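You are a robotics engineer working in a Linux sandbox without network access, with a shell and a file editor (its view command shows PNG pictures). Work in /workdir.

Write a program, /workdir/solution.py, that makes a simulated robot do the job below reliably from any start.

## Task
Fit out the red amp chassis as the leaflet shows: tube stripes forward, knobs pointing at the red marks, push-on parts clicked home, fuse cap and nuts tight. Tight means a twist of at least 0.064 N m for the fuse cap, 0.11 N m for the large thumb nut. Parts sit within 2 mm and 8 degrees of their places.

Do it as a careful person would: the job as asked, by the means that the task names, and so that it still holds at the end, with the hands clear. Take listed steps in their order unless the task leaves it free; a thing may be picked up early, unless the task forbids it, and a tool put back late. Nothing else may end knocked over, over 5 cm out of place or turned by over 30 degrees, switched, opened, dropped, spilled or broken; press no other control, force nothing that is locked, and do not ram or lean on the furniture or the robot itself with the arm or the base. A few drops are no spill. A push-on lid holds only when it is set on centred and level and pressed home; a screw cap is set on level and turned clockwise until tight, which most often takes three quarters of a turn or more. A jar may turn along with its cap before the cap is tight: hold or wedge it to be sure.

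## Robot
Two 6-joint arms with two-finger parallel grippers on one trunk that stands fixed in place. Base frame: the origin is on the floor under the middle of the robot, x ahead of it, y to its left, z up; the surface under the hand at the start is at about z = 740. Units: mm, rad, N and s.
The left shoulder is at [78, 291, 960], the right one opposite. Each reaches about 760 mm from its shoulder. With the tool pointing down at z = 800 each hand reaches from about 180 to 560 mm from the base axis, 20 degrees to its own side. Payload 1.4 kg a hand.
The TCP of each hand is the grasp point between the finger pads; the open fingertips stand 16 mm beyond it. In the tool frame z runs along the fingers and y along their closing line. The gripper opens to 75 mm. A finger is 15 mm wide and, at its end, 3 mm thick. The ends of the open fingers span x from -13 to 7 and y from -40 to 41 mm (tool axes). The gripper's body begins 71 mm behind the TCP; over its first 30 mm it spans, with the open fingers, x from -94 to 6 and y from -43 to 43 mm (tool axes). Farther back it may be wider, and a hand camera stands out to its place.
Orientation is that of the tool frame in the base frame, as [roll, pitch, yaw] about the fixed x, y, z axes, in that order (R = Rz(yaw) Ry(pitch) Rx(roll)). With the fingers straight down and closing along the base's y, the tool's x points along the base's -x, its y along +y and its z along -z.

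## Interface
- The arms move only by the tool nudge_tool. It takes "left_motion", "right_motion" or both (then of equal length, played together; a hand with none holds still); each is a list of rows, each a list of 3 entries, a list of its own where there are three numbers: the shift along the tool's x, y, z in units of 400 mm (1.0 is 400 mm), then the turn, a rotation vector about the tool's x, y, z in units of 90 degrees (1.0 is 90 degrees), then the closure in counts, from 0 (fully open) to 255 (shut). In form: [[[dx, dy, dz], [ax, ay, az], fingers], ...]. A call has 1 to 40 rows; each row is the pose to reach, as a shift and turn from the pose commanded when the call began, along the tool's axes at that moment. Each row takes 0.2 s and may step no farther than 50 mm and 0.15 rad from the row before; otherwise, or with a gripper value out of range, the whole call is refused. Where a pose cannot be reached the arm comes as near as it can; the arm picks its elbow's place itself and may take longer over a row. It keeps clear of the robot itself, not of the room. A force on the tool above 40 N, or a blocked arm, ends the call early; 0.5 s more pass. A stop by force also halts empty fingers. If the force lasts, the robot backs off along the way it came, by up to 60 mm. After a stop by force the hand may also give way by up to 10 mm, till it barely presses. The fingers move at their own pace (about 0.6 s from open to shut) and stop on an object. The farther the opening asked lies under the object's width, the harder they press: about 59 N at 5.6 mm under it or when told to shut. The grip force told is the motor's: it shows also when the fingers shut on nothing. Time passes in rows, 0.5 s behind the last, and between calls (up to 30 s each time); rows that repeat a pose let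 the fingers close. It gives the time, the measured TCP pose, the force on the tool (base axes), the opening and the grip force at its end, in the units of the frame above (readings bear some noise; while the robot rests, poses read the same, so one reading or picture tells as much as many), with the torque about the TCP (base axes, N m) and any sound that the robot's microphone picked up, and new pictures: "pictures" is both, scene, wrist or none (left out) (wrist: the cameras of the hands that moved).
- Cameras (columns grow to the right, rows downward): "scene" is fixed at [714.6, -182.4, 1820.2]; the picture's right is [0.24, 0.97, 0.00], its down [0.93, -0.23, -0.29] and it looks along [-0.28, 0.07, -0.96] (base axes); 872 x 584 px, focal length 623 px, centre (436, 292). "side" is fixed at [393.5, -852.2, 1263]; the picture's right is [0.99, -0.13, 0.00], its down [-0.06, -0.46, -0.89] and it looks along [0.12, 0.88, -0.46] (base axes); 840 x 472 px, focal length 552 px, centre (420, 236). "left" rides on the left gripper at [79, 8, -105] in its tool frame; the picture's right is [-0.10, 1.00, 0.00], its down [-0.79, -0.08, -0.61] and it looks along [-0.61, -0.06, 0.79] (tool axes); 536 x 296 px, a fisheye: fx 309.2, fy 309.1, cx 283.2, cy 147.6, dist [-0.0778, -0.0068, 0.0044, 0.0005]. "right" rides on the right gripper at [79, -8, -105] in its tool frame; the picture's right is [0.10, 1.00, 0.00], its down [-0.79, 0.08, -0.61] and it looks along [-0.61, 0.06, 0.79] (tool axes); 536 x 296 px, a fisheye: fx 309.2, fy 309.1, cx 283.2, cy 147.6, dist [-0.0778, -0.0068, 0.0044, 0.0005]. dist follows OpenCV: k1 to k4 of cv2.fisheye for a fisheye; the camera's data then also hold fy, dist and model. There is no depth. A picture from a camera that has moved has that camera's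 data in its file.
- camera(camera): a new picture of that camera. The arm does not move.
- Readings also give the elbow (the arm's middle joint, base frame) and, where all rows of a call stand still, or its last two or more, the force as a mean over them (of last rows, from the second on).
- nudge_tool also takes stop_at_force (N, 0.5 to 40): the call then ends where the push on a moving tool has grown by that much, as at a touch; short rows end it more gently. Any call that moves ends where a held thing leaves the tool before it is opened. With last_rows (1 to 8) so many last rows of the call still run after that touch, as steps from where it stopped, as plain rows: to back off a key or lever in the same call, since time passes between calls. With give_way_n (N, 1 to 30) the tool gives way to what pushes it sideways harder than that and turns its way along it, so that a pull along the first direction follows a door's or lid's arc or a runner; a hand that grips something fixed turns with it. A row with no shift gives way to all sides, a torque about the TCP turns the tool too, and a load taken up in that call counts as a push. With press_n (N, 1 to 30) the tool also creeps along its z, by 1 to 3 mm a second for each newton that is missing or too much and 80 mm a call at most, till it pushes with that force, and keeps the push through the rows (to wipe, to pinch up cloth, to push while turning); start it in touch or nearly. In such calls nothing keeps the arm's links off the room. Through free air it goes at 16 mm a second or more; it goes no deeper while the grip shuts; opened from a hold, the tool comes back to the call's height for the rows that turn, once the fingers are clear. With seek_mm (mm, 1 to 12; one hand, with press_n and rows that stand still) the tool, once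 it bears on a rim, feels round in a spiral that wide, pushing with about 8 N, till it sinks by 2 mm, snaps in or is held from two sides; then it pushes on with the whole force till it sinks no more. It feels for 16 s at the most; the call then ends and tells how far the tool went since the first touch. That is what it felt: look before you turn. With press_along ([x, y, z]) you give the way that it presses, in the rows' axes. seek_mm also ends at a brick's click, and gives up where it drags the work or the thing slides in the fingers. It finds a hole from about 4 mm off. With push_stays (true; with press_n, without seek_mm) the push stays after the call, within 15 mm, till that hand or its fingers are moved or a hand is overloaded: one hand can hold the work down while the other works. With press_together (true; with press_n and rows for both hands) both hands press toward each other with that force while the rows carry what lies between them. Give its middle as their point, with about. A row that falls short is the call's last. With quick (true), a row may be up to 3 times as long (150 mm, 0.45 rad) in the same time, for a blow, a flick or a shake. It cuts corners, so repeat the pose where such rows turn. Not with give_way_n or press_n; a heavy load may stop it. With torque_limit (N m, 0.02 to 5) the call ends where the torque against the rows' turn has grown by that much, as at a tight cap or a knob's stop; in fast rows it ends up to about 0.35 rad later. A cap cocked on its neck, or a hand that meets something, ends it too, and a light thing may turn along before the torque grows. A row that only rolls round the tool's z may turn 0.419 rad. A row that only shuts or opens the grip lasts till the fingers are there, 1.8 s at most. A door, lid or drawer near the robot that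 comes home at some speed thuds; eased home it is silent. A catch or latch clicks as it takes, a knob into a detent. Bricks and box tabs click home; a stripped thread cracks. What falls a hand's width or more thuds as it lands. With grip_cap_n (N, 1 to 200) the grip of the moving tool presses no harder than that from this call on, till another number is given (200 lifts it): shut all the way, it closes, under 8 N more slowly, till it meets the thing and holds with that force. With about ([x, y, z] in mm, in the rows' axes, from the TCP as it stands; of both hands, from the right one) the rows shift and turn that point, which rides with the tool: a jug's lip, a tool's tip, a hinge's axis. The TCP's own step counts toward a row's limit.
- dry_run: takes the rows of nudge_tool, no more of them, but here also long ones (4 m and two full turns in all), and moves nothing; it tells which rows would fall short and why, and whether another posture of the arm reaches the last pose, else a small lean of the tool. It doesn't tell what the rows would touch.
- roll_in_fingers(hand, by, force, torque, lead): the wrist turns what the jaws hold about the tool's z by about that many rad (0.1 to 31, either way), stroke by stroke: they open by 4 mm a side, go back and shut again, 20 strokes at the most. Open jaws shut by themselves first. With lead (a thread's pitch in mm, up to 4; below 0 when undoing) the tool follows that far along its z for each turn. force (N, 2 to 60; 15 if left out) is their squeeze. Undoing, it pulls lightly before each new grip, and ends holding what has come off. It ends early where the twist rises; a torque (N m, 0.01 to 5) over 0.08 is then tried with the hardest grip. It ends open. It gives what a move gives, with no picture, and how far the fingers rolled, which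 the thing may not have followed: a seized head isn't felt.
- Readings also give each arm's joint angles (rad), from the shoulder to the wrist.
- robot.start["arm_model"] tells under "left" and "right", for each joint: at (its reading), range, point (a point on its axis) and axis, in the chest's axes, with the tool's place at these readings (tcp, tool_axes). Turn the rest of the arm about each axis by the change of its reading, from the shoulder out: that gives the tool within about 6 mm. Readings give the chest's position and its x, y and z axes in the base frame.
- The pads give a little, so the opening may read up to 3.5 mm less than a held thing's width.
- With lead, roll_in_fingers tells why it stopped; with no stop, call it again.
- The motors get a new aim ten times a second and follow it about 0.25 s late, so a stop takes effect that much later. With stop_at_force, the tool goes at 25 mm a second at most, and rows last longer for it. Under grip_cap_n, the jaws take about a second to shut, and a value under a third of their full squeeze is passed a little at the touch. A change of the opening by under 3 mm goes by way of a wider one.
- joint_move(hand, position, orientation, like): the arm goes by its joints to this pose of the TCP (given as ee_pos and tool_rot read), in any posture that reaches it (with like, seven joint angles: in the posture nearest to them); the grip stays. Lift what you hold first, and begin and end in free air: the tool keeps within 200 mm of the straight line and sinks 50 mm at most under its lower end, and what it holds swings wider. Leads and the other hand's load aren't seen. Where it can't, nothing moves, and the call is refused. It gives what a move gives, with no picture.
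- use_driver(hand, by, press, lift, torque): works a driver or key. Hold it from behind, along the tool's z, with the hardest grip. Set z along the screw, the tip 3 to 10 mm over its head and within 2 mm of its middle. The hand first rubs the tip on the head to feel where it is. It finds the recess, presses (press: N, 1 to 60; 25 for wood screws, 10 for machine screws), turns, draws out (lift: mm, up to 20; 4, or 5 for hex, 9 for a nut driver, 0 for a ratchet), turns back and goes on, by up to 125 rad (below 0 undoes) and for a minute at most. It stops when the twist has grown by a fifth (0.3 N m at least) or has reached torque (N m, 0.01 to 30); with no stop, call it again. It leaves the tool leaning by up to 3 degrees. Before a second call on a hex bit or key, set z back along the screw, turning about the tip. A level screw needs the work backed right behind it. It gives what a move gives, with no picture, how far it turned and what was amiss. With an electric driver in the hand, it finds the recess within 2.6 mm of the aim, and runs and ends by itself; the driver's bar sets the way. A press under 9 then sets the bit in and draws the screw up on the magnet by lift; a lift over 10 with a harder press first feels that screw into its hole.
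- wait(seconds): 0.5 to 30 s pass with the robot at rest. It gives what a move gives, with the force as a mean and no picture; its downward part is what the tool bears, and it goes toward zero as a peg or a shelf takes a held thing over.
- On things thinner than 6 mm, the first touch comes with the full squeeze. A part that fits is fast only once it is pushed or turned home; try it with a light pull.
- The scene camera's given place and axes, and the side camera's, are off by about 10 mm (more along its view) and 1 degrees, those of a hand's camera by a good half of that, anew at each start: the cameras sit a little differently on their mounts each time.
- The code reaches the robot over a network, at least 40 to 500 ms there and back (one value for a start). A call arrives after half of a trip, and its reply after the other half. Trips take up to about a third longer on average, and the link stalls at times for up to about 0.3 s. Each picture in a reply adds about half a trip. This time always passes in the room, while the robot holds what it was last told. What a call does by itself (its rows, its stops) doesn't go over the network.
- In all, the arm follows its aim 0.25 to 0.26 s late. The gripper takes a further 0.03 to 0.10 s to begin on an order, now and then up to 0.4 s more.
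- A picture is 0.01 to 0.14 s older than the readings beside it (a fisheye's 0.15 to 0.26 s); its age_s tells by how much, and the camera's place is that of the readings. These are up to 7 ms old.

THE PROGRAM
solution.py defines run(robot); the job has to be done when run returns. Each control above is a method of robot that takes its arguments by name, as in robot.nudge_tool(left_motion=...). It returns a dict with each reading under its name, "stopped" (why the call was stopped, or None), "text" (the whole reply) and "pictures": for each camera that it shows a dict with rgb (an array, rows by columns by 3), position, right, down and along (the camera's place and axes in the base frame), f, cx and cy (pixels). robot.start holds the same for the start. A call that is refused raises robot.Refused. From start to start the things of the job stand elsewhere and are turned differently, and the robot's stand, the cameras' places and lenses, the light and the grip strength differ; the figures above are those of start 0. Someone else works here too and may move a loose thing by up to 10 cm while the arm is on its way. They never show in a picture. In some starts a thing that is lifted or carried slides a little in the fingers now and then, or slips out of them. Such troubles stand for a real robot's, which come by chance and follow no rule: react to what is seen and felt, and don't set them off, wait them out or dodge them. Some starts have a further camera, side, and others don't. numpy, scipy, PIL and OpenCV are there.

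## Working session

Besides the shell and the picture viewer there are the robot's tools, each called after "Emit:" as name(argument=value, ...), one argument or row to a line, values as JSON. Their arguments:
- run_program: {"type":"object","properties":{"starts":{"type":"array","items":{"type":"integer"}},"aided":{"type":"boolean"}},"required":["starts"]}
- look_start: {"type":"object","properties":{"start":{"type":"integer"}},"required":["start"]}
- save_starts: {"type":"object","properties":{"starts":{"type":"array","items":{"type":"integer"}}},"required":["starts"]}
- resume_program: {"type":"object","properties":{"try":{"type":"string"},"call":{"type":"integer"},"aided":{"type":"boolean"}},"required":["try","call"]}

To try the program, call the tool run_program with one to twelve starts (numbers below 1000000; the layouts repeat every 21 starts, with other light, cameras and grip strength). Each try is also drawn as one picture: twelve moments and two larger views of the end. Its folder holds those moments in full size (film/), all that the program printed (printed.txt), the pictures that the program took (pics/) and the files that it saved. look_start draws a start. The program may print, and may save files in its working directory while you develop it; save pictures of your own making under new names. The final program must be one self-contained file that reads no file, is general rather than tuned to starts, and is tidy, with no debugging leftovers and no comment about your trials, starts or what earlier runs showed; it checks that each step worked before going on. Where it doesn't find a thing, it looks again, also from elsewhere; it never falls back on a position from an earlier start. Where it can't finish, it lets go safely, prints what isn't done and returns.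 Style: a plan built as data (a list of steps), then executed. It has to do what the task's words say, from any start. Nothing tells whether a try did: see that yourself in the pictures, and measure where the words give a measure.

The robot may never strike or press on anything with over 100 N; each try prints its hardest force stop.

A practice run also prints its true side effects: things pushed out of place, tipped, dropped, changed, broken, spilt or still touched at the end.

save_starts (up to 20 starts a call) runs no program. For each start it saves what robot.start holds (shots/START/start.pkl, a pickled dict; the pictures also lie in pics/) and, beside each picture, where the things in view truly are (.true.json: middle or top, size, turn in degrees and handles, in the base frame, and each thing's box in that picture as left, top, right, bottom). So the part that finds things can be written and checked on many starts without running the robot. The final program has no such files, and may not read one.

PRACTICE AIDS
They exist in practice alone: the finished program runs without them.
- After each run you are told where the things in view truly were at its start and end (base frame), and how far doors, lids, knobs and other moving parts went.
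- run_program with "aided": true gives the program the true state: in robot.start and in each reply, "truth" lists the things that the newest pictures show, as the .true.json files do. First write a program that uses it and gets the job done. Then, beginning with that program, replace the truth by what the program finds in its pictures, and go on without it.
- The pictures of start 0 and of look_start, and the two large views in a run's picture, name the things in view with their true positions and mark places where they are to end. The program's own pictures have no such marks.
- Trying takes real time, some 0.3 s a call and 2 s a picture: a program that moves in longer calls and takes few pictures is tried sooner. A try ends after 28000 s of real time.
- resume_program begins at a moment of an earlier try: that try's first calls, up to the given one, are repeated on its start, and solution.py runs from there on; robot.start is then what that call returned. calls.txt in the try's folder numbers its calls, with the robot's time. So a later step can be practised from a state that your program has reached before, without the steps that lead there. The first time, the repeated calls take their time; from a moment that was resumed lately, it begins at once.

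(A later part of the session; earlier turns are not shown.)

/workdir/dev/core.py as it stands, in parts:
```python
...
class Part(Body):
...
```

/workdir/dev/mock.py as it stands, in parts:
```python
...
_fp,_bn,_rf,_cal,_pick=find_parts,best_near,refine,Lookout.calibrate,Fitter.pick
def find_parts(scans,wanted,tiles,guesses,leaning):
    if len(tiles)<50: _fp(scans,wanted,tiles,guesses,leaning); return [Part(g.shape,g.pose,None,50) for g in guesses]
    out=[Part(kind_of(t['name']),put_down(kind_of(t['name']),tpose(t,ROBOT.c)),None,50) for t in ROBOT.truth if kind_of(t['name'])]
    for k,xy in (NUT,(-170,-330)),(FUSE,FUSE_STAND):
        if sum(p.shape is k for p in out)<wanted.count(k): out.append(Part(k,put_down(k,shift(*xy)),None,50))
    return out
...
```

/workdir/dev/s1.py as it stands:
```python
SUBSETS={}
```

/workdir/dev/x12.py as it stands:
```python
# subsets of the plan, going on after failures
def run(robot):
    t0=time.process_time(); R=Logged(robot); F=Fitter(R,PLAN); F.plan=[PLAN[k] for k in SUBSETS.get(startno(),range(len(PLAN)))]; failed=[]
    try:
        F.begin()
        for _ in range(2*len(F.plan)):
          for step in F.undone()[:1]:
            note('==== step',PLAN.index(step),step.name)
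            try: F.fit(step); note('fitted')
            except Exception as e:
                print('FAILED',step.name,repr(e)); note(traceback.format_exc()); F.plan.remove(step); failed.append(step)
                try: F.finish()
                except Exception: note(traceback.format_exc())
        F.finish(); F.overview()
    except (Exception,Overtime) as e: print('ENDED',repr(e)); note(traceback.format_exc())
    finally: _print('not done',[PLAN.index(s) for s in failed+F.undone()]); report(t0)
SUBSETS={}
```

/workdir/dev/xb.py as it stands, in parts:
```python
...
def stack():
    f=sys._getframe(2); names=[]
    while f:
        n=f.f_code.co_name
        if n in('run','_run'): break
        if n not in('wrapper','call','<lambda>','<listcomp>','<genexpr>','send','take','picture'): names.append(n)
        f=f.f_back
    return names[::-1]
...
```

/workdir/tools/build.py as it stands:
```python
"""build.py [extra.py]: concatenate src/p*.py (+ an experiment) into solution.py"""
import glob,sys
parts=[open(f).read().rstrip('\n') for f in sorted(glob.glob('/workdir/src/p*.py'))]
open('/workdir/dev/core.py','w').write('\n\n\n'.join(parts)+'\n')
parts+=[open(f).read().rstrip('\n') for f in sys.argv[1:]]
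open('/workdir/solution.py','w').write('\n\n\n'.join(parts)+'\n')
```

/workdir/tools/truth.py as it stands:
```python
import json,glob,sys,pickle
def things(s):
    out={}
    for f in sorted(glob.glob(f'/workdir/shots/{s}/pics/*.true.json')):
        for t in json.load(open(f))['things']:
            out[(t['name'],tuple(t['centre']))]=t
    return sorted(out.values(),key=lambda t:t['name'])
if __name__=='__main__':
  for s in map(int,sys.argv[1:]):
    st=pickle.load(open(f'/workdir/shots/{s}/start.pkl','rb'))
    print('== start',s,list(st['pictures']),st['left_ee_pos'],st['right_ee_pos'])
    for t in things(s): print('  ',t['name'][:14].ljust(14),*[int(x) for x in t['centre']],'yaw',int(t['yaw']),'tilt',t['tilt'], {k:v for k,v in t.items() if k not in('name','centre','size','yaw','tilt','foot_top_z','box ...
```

```bash
cd /workdir && cat src/p7*.py
```

```text
# ---------------------------------------------------------------- finding the parts

COARSE, FINE = 0, 1
WOOD_OVER_BOARD = np.float32([.54, .39, .11])
TINT_BINS = np.array([(-1.8, .15, 22), (-1.5, .05, 52), (-.5, .07, 38)])
CELL = 4                 # mm between the places at which a part is first tried
SCALE = 1.1              # pixels per mm at which a near picture is read


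def tinted(tones):
    red, green, blue = np.moveaxis(tones, -1, 0)
    return np.stack([(red + green + blue) / 3, red - green, green - blue], -1)


def solid_corners(solid):
    x, y, z, half_x, half_y, radius, half_z = solid
    rim = radius * spokes(10)[:, :2] if radius else grid(np.linspace(-half_x, half_x, 4), np.linspace(-half_y, half_y, 4))
    return np.vstack([np.c_[rim, np.full(len(rim), way * half_z)] for way in (-1, 1)]) + (x, y, z)


def footprint(picture, bodies, margin=1, above=-np.inf):
    """The pixels that some bodies cover, or those of their solids that reach above a height."""
    mask = np.zeros(picture.rgb.shape[:2], np.uint8)
    for body in bodies:
        seen = inverse(picture.pose) @ body.pose
        for solid in body.shape.solids:
            if body.pose[Z, 3] + solid[2] + solid[6] < above:
                continue
            corners = carry(seen, solid_corners(solid))
            corners = corners[corners[:, Z] > 10]
            if len(corners) > 2:
                cv2.fillConvexPoly(mask, cv2.convexHull(np.round(picture.project(corners)).astype(np.int32)), 1)
    return cv2.dilate(mask, np.ones((2 * margin + 1,) * 2, np.uint8)) > 0


class Scan:
    """For every pixel of a picture, how much it speaks for an edge in each of 8 directions and for each material."""

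    def __init__(self, picture, world, known=(), focus=None, on_deck=False):
        """Known parts and the fixtures do not count; with a focus, only where they stand before that place."""
        if focus is not None:
            picture = picture.shrunk(min(1, SCALE * length(focus - picture.pose[:3, 3]) / picture.focal))
        self.picture, self.bodies = picture, [world.board, world.chassis, *world.others, *known]
        height, width = picture.rgb.shape[:2]
        rough = grid(np.arange(-1, height / 4 + 1), np.arange(-1, width / 4 + 1))[:, ::-1] * 4 + 1.5

        def enlarged(values):
            values = values.reshape(-1, int(np.ceil(width / 4)) + 2, values.shape[-1]).astype(np.float32)
            return cv2.resize(values, None, fx=4, fy=4)[4:height + 4, 4:width + 4]

        floor = enlarged(picture.hits(rough, BOARD))
        chassis = footprint(picture, [world.chassis], 2)
        deck = chassis & on_deck
        board = on_board(floor) & ~deck
        wood = ~board & ~deck & (np.abs(floor[..., X]) < 250) & (np.abs(floor[..., Y]) < 600)
        visible = (picture.covered == 0) & ~footprint(picture, [world.board], 5, above=800)
        visible &= ~footprint(picture, [world.chassis] * int(on_deck), 2, above=DECK + 3)
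        unknown = visible & (deck | ~chassis) & ~footprint(picture, [*world.others, *known], 2)
        bare = unknown & ~footprint(picture, [world.board])
        tints = self.tints(board & bare, wood & bare)
        samples = [board & bare, wood & bare, ~board & (picture.covered == 0), deck & unknown]
        materials = self.material_layers(tints, samples, 2 - 2 * board - wood + deck)
        if focus is not None:
            eye = picture.pose[:3, 3]
            points = eye + picture.rays(rough) * (length(focus - eye) - 10)
            unknown = visible & (enlarged(Solids([world.chassis, *world.others, *known]).block(points, eye)[:, None]) < .1)
            unknown &= ~footprint(picture, [part for part in known if Solids([part]).distance([focus]) < 40], 2)
        wooden = (tints[..., 1] > .22) & (tints[..., 2] > .3)
        unknown &= ~(footprint(picture, [world.board], 2) & (cv2.dilate(np.uint8(wooden), np.ones((5, 5))) > 0))
        leads = (tints[..., 1] > 1) | (tints[..., 1:] < -.2).all(-1)
        unknown &= ~(wood & (cv2.dilate(np.uint8(leads), np.ones((5, 5))) > 0))
        layers = self.edge_layers(unknown) + materials
        disc = cv2.getStructuringElement(cv2.MORPH_ELLIPSE, (5, 5) if picture.fisheye else (3, 3))
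        self.maps = np.zeros((2, len(layers), height, width), np.int8)
        for k, layer in enumerate(layers):
            for level, spreaded in ((COARSE, cv2.dilate(layer, disc) if k < 8 else layer), (FINE, layer)):
                chance = .12 + cv2.blur(spreaded, (21, 21)) if k < 8 else 0
                self.maps[level, k] = np.clip(spreaded - chance, -1, 1) * 100
        seam = cv2.morphologyEx(np.uint8(board | (floor[..., X] < TABLE_EDGE)), cv2.MORPH_GRADIENT, disc) > 0
        self.maps[:, :, seam] = np.minimum(self.maps[:, :, seam], 10)
        self.maps *= unknown

    def edge_layers(self, unknown):
        across, down = (cv2.Sobel(self.picture.sharp, -1, *order) / 8 for order in ((1, 0), (0, 1)))
        xx, yy, xy = (across * across).sum(-1), (down * down).sum(-1), (across * down).sum(-1)
        strength = np.sqrt(xx + yy)
        noise = np.percentile(strength[unknown], 30) if unknown.any() else 1
        ridge = (strength / (cv2.dilate(strength, np.ones((3, 3))) + .008 + noise)) ** 2
        doubled = np.arctan2(-2 * xy, yy - xx)
        return [(ridge * np.maximum(np.cos(doubled - np.float32(k * np.pi / 4)), 0) ** 2).astype(np.float32) for k in range(8)]

    def tints(self, board, wood):
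        floor = np.vstack([self.picture.sharp[board], self.picture.sharp[wood] - WOOD_OVER_BOARD, tone([COLOURS["board"]])])
        return tinted(self.picture.sharp - np.median(floor, 0))

    def material_layers(self, tints, samples, grounds):
        """How much likelier each pixel is for each material than for its ground: the board, the table, what lies beyond or the deck."""
        first, step, count = TINT_BINS.T
        shape = tuple(count.astype(int))
        bins = np.ravel_multi_index(np.moveaxis(((tints - first) / step).astype(int), -1, 0), shape, mode="clip")
        usual = np.array([gaussian_filter(np.bincount(bins[region], minlength=np.prod(shape)).reshape(shape) * 1., .8).ravel()
                          for region in samples])
        usual[1] += 300 * usual[2] / (usual[2].sum() + 1)
        usual = usual / (usual.sum(1, keepdims=True) + 1) + 1e-5
        centres, layers = (grid(*map(np.arange, shape)) + .5) * step + first, []

        def density(mean, deviation):
            return np.exp(-(((centres - mean) / deviation) ** 2).sum(-1) / 2) * np.prod(step / deviation) / 15.75

        light = self.picture.sharp.mean(-1)
        glitter = np.minimum(cv2.morphologyEx(light, cv2.MORPH_GRADIENT, np.ones((5, 5))) / .5, 1) ** 2
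        for name, (mean, deviation) in MATERIALS.items():
            means = mean + np.outer((0, 1, 1, 1), tinted(WOOD_OVER_BOARD))[:, None] * MIRRORING.get(name, 0)
            likely = density(means, deviation)
            likely = .8 * likely + .2 * density(*HIGHLIGHT) if name in MIRRORING else likely
            layer = (np.minimum(np.log(.35 + .65 * likely / usual), 2) / 2).astype(np.float32)[grounds, bins]
            layers.append((np.maximum(layer, 0) + .5) * glitter - .4 if name == "chrome" else layer)
        return layers + [np.minimum(2.6 * cv2.morphologyEx(light, cv2.MORPH_TOPHAT, np.ones((5, 5))) - .3, 1)]

    def explain(self, body):
        """Let the pixels of a body count no longer."""
        self.maps[:, :, footprint(self.picture, [body])] = 0
        self.bodies = [*self.bodies, body]

    def score(self, kind, poses, offsets, level):
        """The evidence for a kind of part at each pose, moved by each offset."""
        picture, count = self.picture, 56 + 90 * (kind is GUARD)
        middles = carry(poses, [kind.middle])
        local = carry(inverse(picture.pose), middles[:, 0])
        centres = picture.project(local)
        scores = np.zeros((len(poses), offsets.shape[-2]), np.float32)
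        near = np.flatnonzero((np.abs(centres - picture.size / 2) < picture.size / 2 + 15).all(-1) & (local[:, Z] > 40)
                              & ((length(local) < 520) | (not picture.fisheye)))
        if not len(near):
            return scores
        seen = (inverse(picture.pose) @ poses[near]).astype(np.float32)
        points, directions, sizes, materials = kind.features(inverse(seen)[:, :3, 3])
        scale = np.minimum(picture.focal / length(local[near]), 1.6)[:, None]
        weights = np.cumsum(sizes * np.where(materials == EDGE, scale / 4, scale ** 2 / 50) + 1e-6, 1)
        rows = np.arange(len(near))[:, None]
        chosen = np.searchsorted((weights / weights[:, -1:] + rows).ravel(), (np.arange(count) + .5) / count + rows) - rows * len(materials)
        points, directions, materials = carry(seen, points[rows, chosen]), directions[rows, chosen], materials[chosen]
        pixels = picture.project(points)
        ahead = picture.project(points + directions @ np.swapaxes(seen[:, :3, :3], 1, 2)) - pixels
        layers = np.where(materials == EDGE, np.round(np.arctan2(ahead[..., 1], ahead[..., 0]) * 8 / np.pi).astype(int) % 8,
                          8 + materials)
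        _, height, width = self.maps[level].shape
        index = (layers * height * width + np.round(pixels).astype(int) @ (1, width)).astype(np.int32)
        index[((pixels < 0) | (pixels > picture.size - 1)).any(-1)] = 2 ** 30
        moves = picture.pixels(middles[near] + np.broadcast_to(offsets, scores.shape + (3,))[near]) - centres[near, None]
        moves = (np.round(moves).astype(int) @ (1, width)).astype(np.int32)
        self.maps[level, -1, -1, -1] = 0
        values = self.maps[level].take(index[:, :, None] + moves[:, None], mode="clip")
        scores[near] = values.sum(1, dtype=np.int16) * weights[:, -1:] / (100 * count)
        return scores


def total_score(scans, kind, poses, offsets=np.zeros((1, 3)), level=FINE):
    offsets = np.broadcast_to(offsets, (len(poses),) + offsets.shape[-2:])
    return np.vstack([sum(scan.score(kind, poses[k:k + 400], offsets[k:k + 400], level) for scan in scans)
                      for k in range(0, len(poses), 400)])


def attitudes(kind, leaning):
    """The ways in which a part may stand or lie, or a small one lean, with its middle at the origin."""
    poses = [framed(axes, (0, 0, 0)) for axes in Rotation.random(400, 0).as_matrix() if leaning and kind.extent < 35 and abs(axes[Z, Z]) < .98]
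    for tilt in {*kind.tilts, *kind.rolls}:
        if tilt % 180 == 0:
            headings, spins = [0], np.arange(0, 360, (5 if kind is GUARD else 20) if kind.block else 360)
        else:
            headings, spins = np.arange(0, 360, 15 if kind.height > 50 else 30), kind.rolls.get(tilt, [0])
        poses += [turn(Z, angle * DEG) @ turn(Y, tilt * DEG) @ turn(Z, spin * DEG) for angle in headings for spin in spins]
    return np.array(poses) @ shift(*-kind.middle)


def promise(scans, tiles):
    """For each material, how strongly the pictures agree on it somewhere over each square."""
    offsets = grid(*[np.arange(-14, 15, 4)] * 2, [8, 18, 30])
    cells = on_floor(tiles[:, None] + offsets * (1, 1, 0)) + offsets * (0, 0, 1)
    total = np.zeros((len(MATERIALS),) + cells.shape[:2], np.float32)
    for scan in scans:
        picture = scan.picture
        local = carry(inverse(picture.pose), cells)
        pixels = picture.project(local)
        seen = picture.shows(pixels) & (local[..., Z] > 40) & ((length(local) < 520) | (not picture.fisheye))
        columns, rows = np.round(pixels[seen]).astype(int).T
        for k, layer in enumerate(scan.maps[FINE, 8:-1]):
            total[k, seen] += cv2.blur(layer.astype(np.float32), (5, 5) if picture.fisheye else (3, 3))[rows, columns]
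    return total.max(-1)


def polish(scans, kind, poses, rng):
    """Better poses near the given ones, and their scores. Only long parts and toppled knobs may lean."""
    rows, tilts = np.arange(len(poses)), poses[:, Z, Z]
    level_ones = (np.abs(tilts) > .99) | (kind.height < 50 and kind is not KNOB)
    for level, swing, step in ((COARSE, 8, 2.5), (COARSE, 6, 1.5), (FINE, 4, 1.2), (FINE, 2.5, .8), (FINE, 1.5, .7)):
        turns = rng.normal(size=(len(poses), 12, 6)) * swing * DEG * (1, 1, 1, 0, 0, 0) * np.clip(60 / kind.extent, .3, 2)
        turns[:, 0] = turns[level_ones, :, :2] = 0
        middles = shift(*carry(poses, [kind.middle])[:, 0].T)[:, None]
        trials = put_down(kind, about(middles, twist(turns)) @ poses[:, None])
        offsets = grid(*[np.arange(-2, 3) * step] * 2, [0])
        scores = total_score(scans, kind, trials.reshape(-1, 4, 4), offsets, level).reshape(len(poses), 12, -1)
        scores = (scores - NEVER * (np.abs(trials[..., Z, Z] - tilts[:, None]) > .3)[..., None]).reshape(len(poses), -1)
        trial, offset = np.divmod(scores.argmax(1), len(offsets))
        poses = shift(*offsets[offset].T) @ trials[rows, trial]
    return poses, scores.max(1)


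def roominess(kind, poses, bodies):
    """From 1 where a part has room at a pose, down to 0 where its middle would be inside something else."""
    gaps = Solids(bodies).distance(carry(poses, [kind.middle])[:, 0])
    return np.clip((gaps + 1) / min(kind.radius or kind.height, kind.height / 2), in_holder(kind, poses), 1)


def plausibility(kind, poses, bodies):
    """How much the evidence for each pose counts: less if it is toppled or has no room."""
    return np.where(upright(poses), 1, kind.toppled) * roominess(kind, poses, bodies)


def candidates(scans, kind, ways, tiles, seeds, rng, count):
    """The likeliest poses of a kind of part on some squares of the bench, and their scores."""
    ways = shift(z=kind.holders[2] * (kind is GUARD) - carry(ways, kind.hull)[..., Z].min(1)) @ ways
    poses = (shift(*tiles.T)[:, None] @ ways).reshape(-1, 4, 4)
    offsets = np.zeros((len(tiles), 1, 3)) + grid(*[np.arange(-TILE / 2, TILE / 2, CELL) + CELL / 2] * 2, [0])
    offsets[..., Z] = floor_under(tiles[:, None] + offsets) - tiles[:, None, Z]
    offsets = np.repeat(offsets, len(ways), 0)
    scores = total_score(scans, kind, poses, offsets, COARSE)
    poses = shift(*offsets[np.arange(len(poses)), scores.argmax(1)].T) @ poses
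    scores, middles, chosen = scores.max(1) * plausibility(kind, poses, scans[0].bodies), carry(poses, [kind.middle])[:, 0], []
    for _ in range(count):
        best = scores.argmax()
        chosen.append(best)
        apart = length(middles - middles[best])
        alike = (poses[:, :3, Z] @ poses[best, :3, Z] > .7) & ((poses[:, :3, X] @ poses[best, :3, X] > .5) | (not kind.block))
        scores[(apart < kind.height / 4 + 10) & alike] = -NEVER
        scores[apart < 25] *= .85
    seeds = [*seeds, put_down(kind, shift(*middles[chosen[0], :2], tiles[0, Z]))]
    return polish(scans, kind, np.array([*poses[chosen], *seeds]), rng)


def find_parts(scans, wanted, tiles, guesses, leaning, strictness=.6):
    """Explain the pictures by the wanted kinds of part, the clearest first; places where parts were guessed go first."""
    wanted, found, rng = list(wanted), [], np.random.default_rng(0)

    def merit(kind, poses, scores):
        places = np.array([guess.middle for guess in guesses if guess.shape is kind] + [(0, 0, 0)])
        apart = length(carry(poses, [kind.middle]) - places).min(1)
        return scores * plausibility(kind, poses, scans[0].bodies) * (1 + .4 * np.exp(-(apart / 9) ** 2))

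    for lap in range(1, 5):
        pool, promises = {}, promise(scans, tiles)
        for kind in dict.fromkeys(wanted):
            order = np.argsort(-promises[kind.materials].max(0))[:int(6 + kind.extent // 15) * (1 + wanted.count(kind)) * lap]
            seeds = [guess.pose for guess in guesses if guess.shape is kind]
            seeds += [put_down(kind, shift(*place)) for place in kind.holders[0] if length(tiles[:, :2] - place).min() < TILE]
            pool[kind] = candidates(scans, kind, attitudes(kind, leaning or lap == 2), tiles[order], seeds, rng, 4 + 3 * wanted.count(kind))
        fresh = {kind: scores.copy() for kind, (_, scores) in pool.items()}
        before = len(found)
        while pool:
            merits = {kind: merit(kind, *pool[kind]) for kind in pool}
            kind = max(merits, key=lambda kind: merits[kind].max())
            best = merits[kind].argmax()
            pose, score = pool[kind][0][best], pool[kind][1][best]
            if min(score, 2 * merits[kind][best]) < strictness * kind.least or score < .5 * fresh[kind][best]:
                del pool[kind]
                continue
            found.append(Part(kind, pose, None, score * roominess(kind, pose[None], scans[0].bodies)[0]))
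            wanted.remove(kind)
            for scan in scans:
                scan.explain(found[-1])
            pool = {kind: (poses, total_score(scans, kind, poses)[:, 0]) for kind, (poses, _) in pool.items() if kind in wanted}
        if not wanted or len(found) == before and (lap > 2 or len(tiles) < 20):
            break
    return found


def resting_spread(part, sway, slide, sink):
    """The covariance of a resting part's pose that may be off by sway degrees, by slide mm sideways and by sink mm in height."""
    lean = .2 if abs(part.pose[Z, Z]) > .999 or levelled(part.shape, part.pose) is not part.pose else .7 * sway
    return recast(spread((lean, lean, sway), (slide, slide, sink)), inverse(part.pose) @ shift(*part.middle))


def best_near(scans, kind, pose, cov):
    """The pose that the scans speak for most, given an expected one and its covariance, and its score."""
    rng, root = np.random.default_rng(0), np.linalg.cholesky(cov)
    draws = np.vstack([np.zeros(6), rng.normal(size=(700, 6))])
    for level, scatter in (COARSE, .5), (COARSE, .3), (FINE, .15), (FINE, 0):
        poses = pose @ twist(draws @ root.T)
        scores = total_score(scans, kind, poses, level=level)[:, 0]
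        order = np.argsort((draws ** 2).sum(1) * kind.least / 20 - scores)[:8]
        draws = np.vstack([draws[order], np.repeat(draws[order], 30, 0) + scatter * rng.normal(size=(240, 6))])
    return poses[order[0]], scores[order[0]]


def fit_edges(body, pictures, world, cov, reaches=(4, 3, 2, 2)):
    body.cov = cov
    for picture in map(copy.copy, pictures):
        picture.assume(picture.pose, picture.cov + spread(.05, .2))
        adjust(picture, [body], reaches, world.hidden)


def refine(part, pictures, world, cov):
    """Fit a part's pose to its edges, and read its marks."""
    fit_edges(part, pictures, world, cov)
    evidence = 0
    for picture in map(copy.copy, pictures if len(part.odds) > 1 else []):
        picture.assume(picture.pose, spread(.05, .7))
        adjust(picture, [Body(part.shape, part.pose, spread(1e-3, 1e-2))], (3, 2, 2))
        evidence = evidence + mark_evidence(part, picture, world)
    part.weigh(evidence)


def mark_places(part, eyes):
    """For each variant, points on a tube's stripe or round a shield's hole and beside them, and how well each eye would see them."""
    kind, poses = part.shape, part.pose @ part.shape.variants
    if kind.hole:
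        points, normal = np.array([(kind.hole + out) * spokes(12) + (0, 0, kind.height) for out in (-1.8, 1.8, 5)]), poses[:, :3, Z]
    else:
        low, high, radius = kind.stripe
        points = np.array([[(-radius * np.cos(angle), radius * np.sin(angle), z) for z in np.linspace(low + 2, high - 2, 12)]
                           for angle in np.array([0, -2.9, 2.9]) / radius])
        normal = -poses[:, :3, X]
    points = carry(poses[:, None], points)
    views = unit(eyes[..., None, :] - points[:, 0].mean(1))
    clarity = np.clip(((views * normal).sum(-1) - (.25 if kind.hole else .45)) / .3, 0, 1)
    return points, clarity * np.clip(views[..., Z] / .4, .3 if kind is PREAMP else 1, 1)


def mark_evidence(part, picture, world):
    """For each variant of a part's pose, the log odds that the picture gives it."""
    eye = picture.pose[:3, 3]
    points, clarity = mark_places(part, eye)
    pixels = picture.pixels(points)
    seen = picture.shows(pixels).all(1) & (clarity > 0)[:, None]
    seen[seen] = ~world.hidden(points[:, 0][seen], eye, part)
    colour, share, full, lowest = part.shape.marking
    mark, beside, other = np.moveaxis(sample(picture.sharp, pixels) @ np.float32(colour), 1, 0)
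    contrast = np.abs(mark - beside) - np.abs(other - beside) if part.shape.hole else mark - np.maximum(beside, other)
    contrast = np.sort(np.where(seen, contrast, np.inf), 1)[np.arange(len(seen)), (seen.sum(1) * share).astype(int)]
    contrast = np.nan_to_num(contrast, posinf=0) / full
    return clarity * (seen.mean(1) > .4) * np.clip(lowest + (6 - lowest) * contrast, lowest, 6 + np.maximum(contrast, 0))
```

```bash
cd /workdir && python3 - <<'EOF'
s=open('dev/mock.py').read()
s=s.replace("def find_parts(scans,wanted,tiles,guesses,leaning):\n    if len(tiles)<50: _fp(scans,wanted,tiles,guesses,leaning); return [Part(g.shape,g.pose,None,50) for g in guesses]",
"def find_parts(scans,wanted,tiles,guesses,leaning,*a):\n    if os.environ.get('BLIND') and 'find' in stack(): return _fp(scans,wanted,tiles,guesses,leaning,*a)\n    if len(tiles)<50: _fp(scans,wanted,tiles,guesses,leaning,*a); return [Part(g.shape,g.pose,None,50) for g in guesses]")
open('dev/mock.py','w').write(s)
EOF
(time timeout 400 python3 dev/mock.py 8 "[11,4]" 2>&1 | tail -30) > /tmp/o1 2>&1 &
(time BLIND=1 timeout 400 python3 dev/mock.py 3 "[11]" 2>&1 | tail -30) > /tmp/o2 2>&1; wait; cat /tmp/o1 /tmp/o2; grep -v "  pic" /tmp/m_start3/trace.txt | cut -c1-200 | tail -20
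```

```text
not done []
cpu 61 s, 61 pictures, 185 calls, 392 s, 345 MB

real	1m2.122s
user	1m0.892s
sys	0m0.515s

real	6m40.008s
user	6m37.941s
sys	0m1.004s
   1    0s    !! begin/synchronise ['heard: snap']  
  78  172s sorted; missing ['dish'] power tube[ 125.  -214.   782.5] t0 y-140 50; power tube[  36.  -386.   759.7] t101 y34 50; rectifier[   1.  -384.   769.3] t100 y90 50; fuse[ -25. -235.  765.] t0 
  78  172s ==== step 11 pilot jewel
  84  186s inspected jewel[ 160.  -324.   748.9] t49 y144 -> None
  97  221s sorted; missing ['power tube', 'power tube', 'jewel', 'dish'] rectifier[   1.  -384.   769.3] t100 y90 50; fuse[ -25. -235.  765.] t0 y0 50; fuse cap[ -61.  -199.   760.5] t0 y-16 50; thumb
 136  313s sorted; missing ['preamp tube', 'preamp tube', 'shield', 'shield', 'rectifier', 'power tube', 'power tube', 'knob', 'knob', 'knob', 'fuse', 'jewel', 'fuse cap', 'guard', 'thumb nut', 'thumb
 151  359s sorted; missing ['preamp tube', 'preamp tube', 'shield', 'shield', 'rectifier', 'power tube', 'power tube', 'knob', 'knob', 'knob', 'fuse', 'jewel', 'fuse cap', 'guard', 'thumb nut', 'thumb
 190  455s sorted; missing ['preamp tube', 'preamp tube', 'shield', 'shield', 'rectifier', 'power tube', 'power tube', 'knob', 'knob', 'knob', 'fuse', 'jewel', 'fuse cap', 'guard', 'thumb nut', 'thumb
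```

```bash
cd /workdir && cp -r src dev/src_027 && python3 tools/build.py dev/xb.py dev/x12.py dev/s1.py && df -h /workdir | tail -1
```

```text
/dev/vda        252G  4.7G   77G   6% /
```

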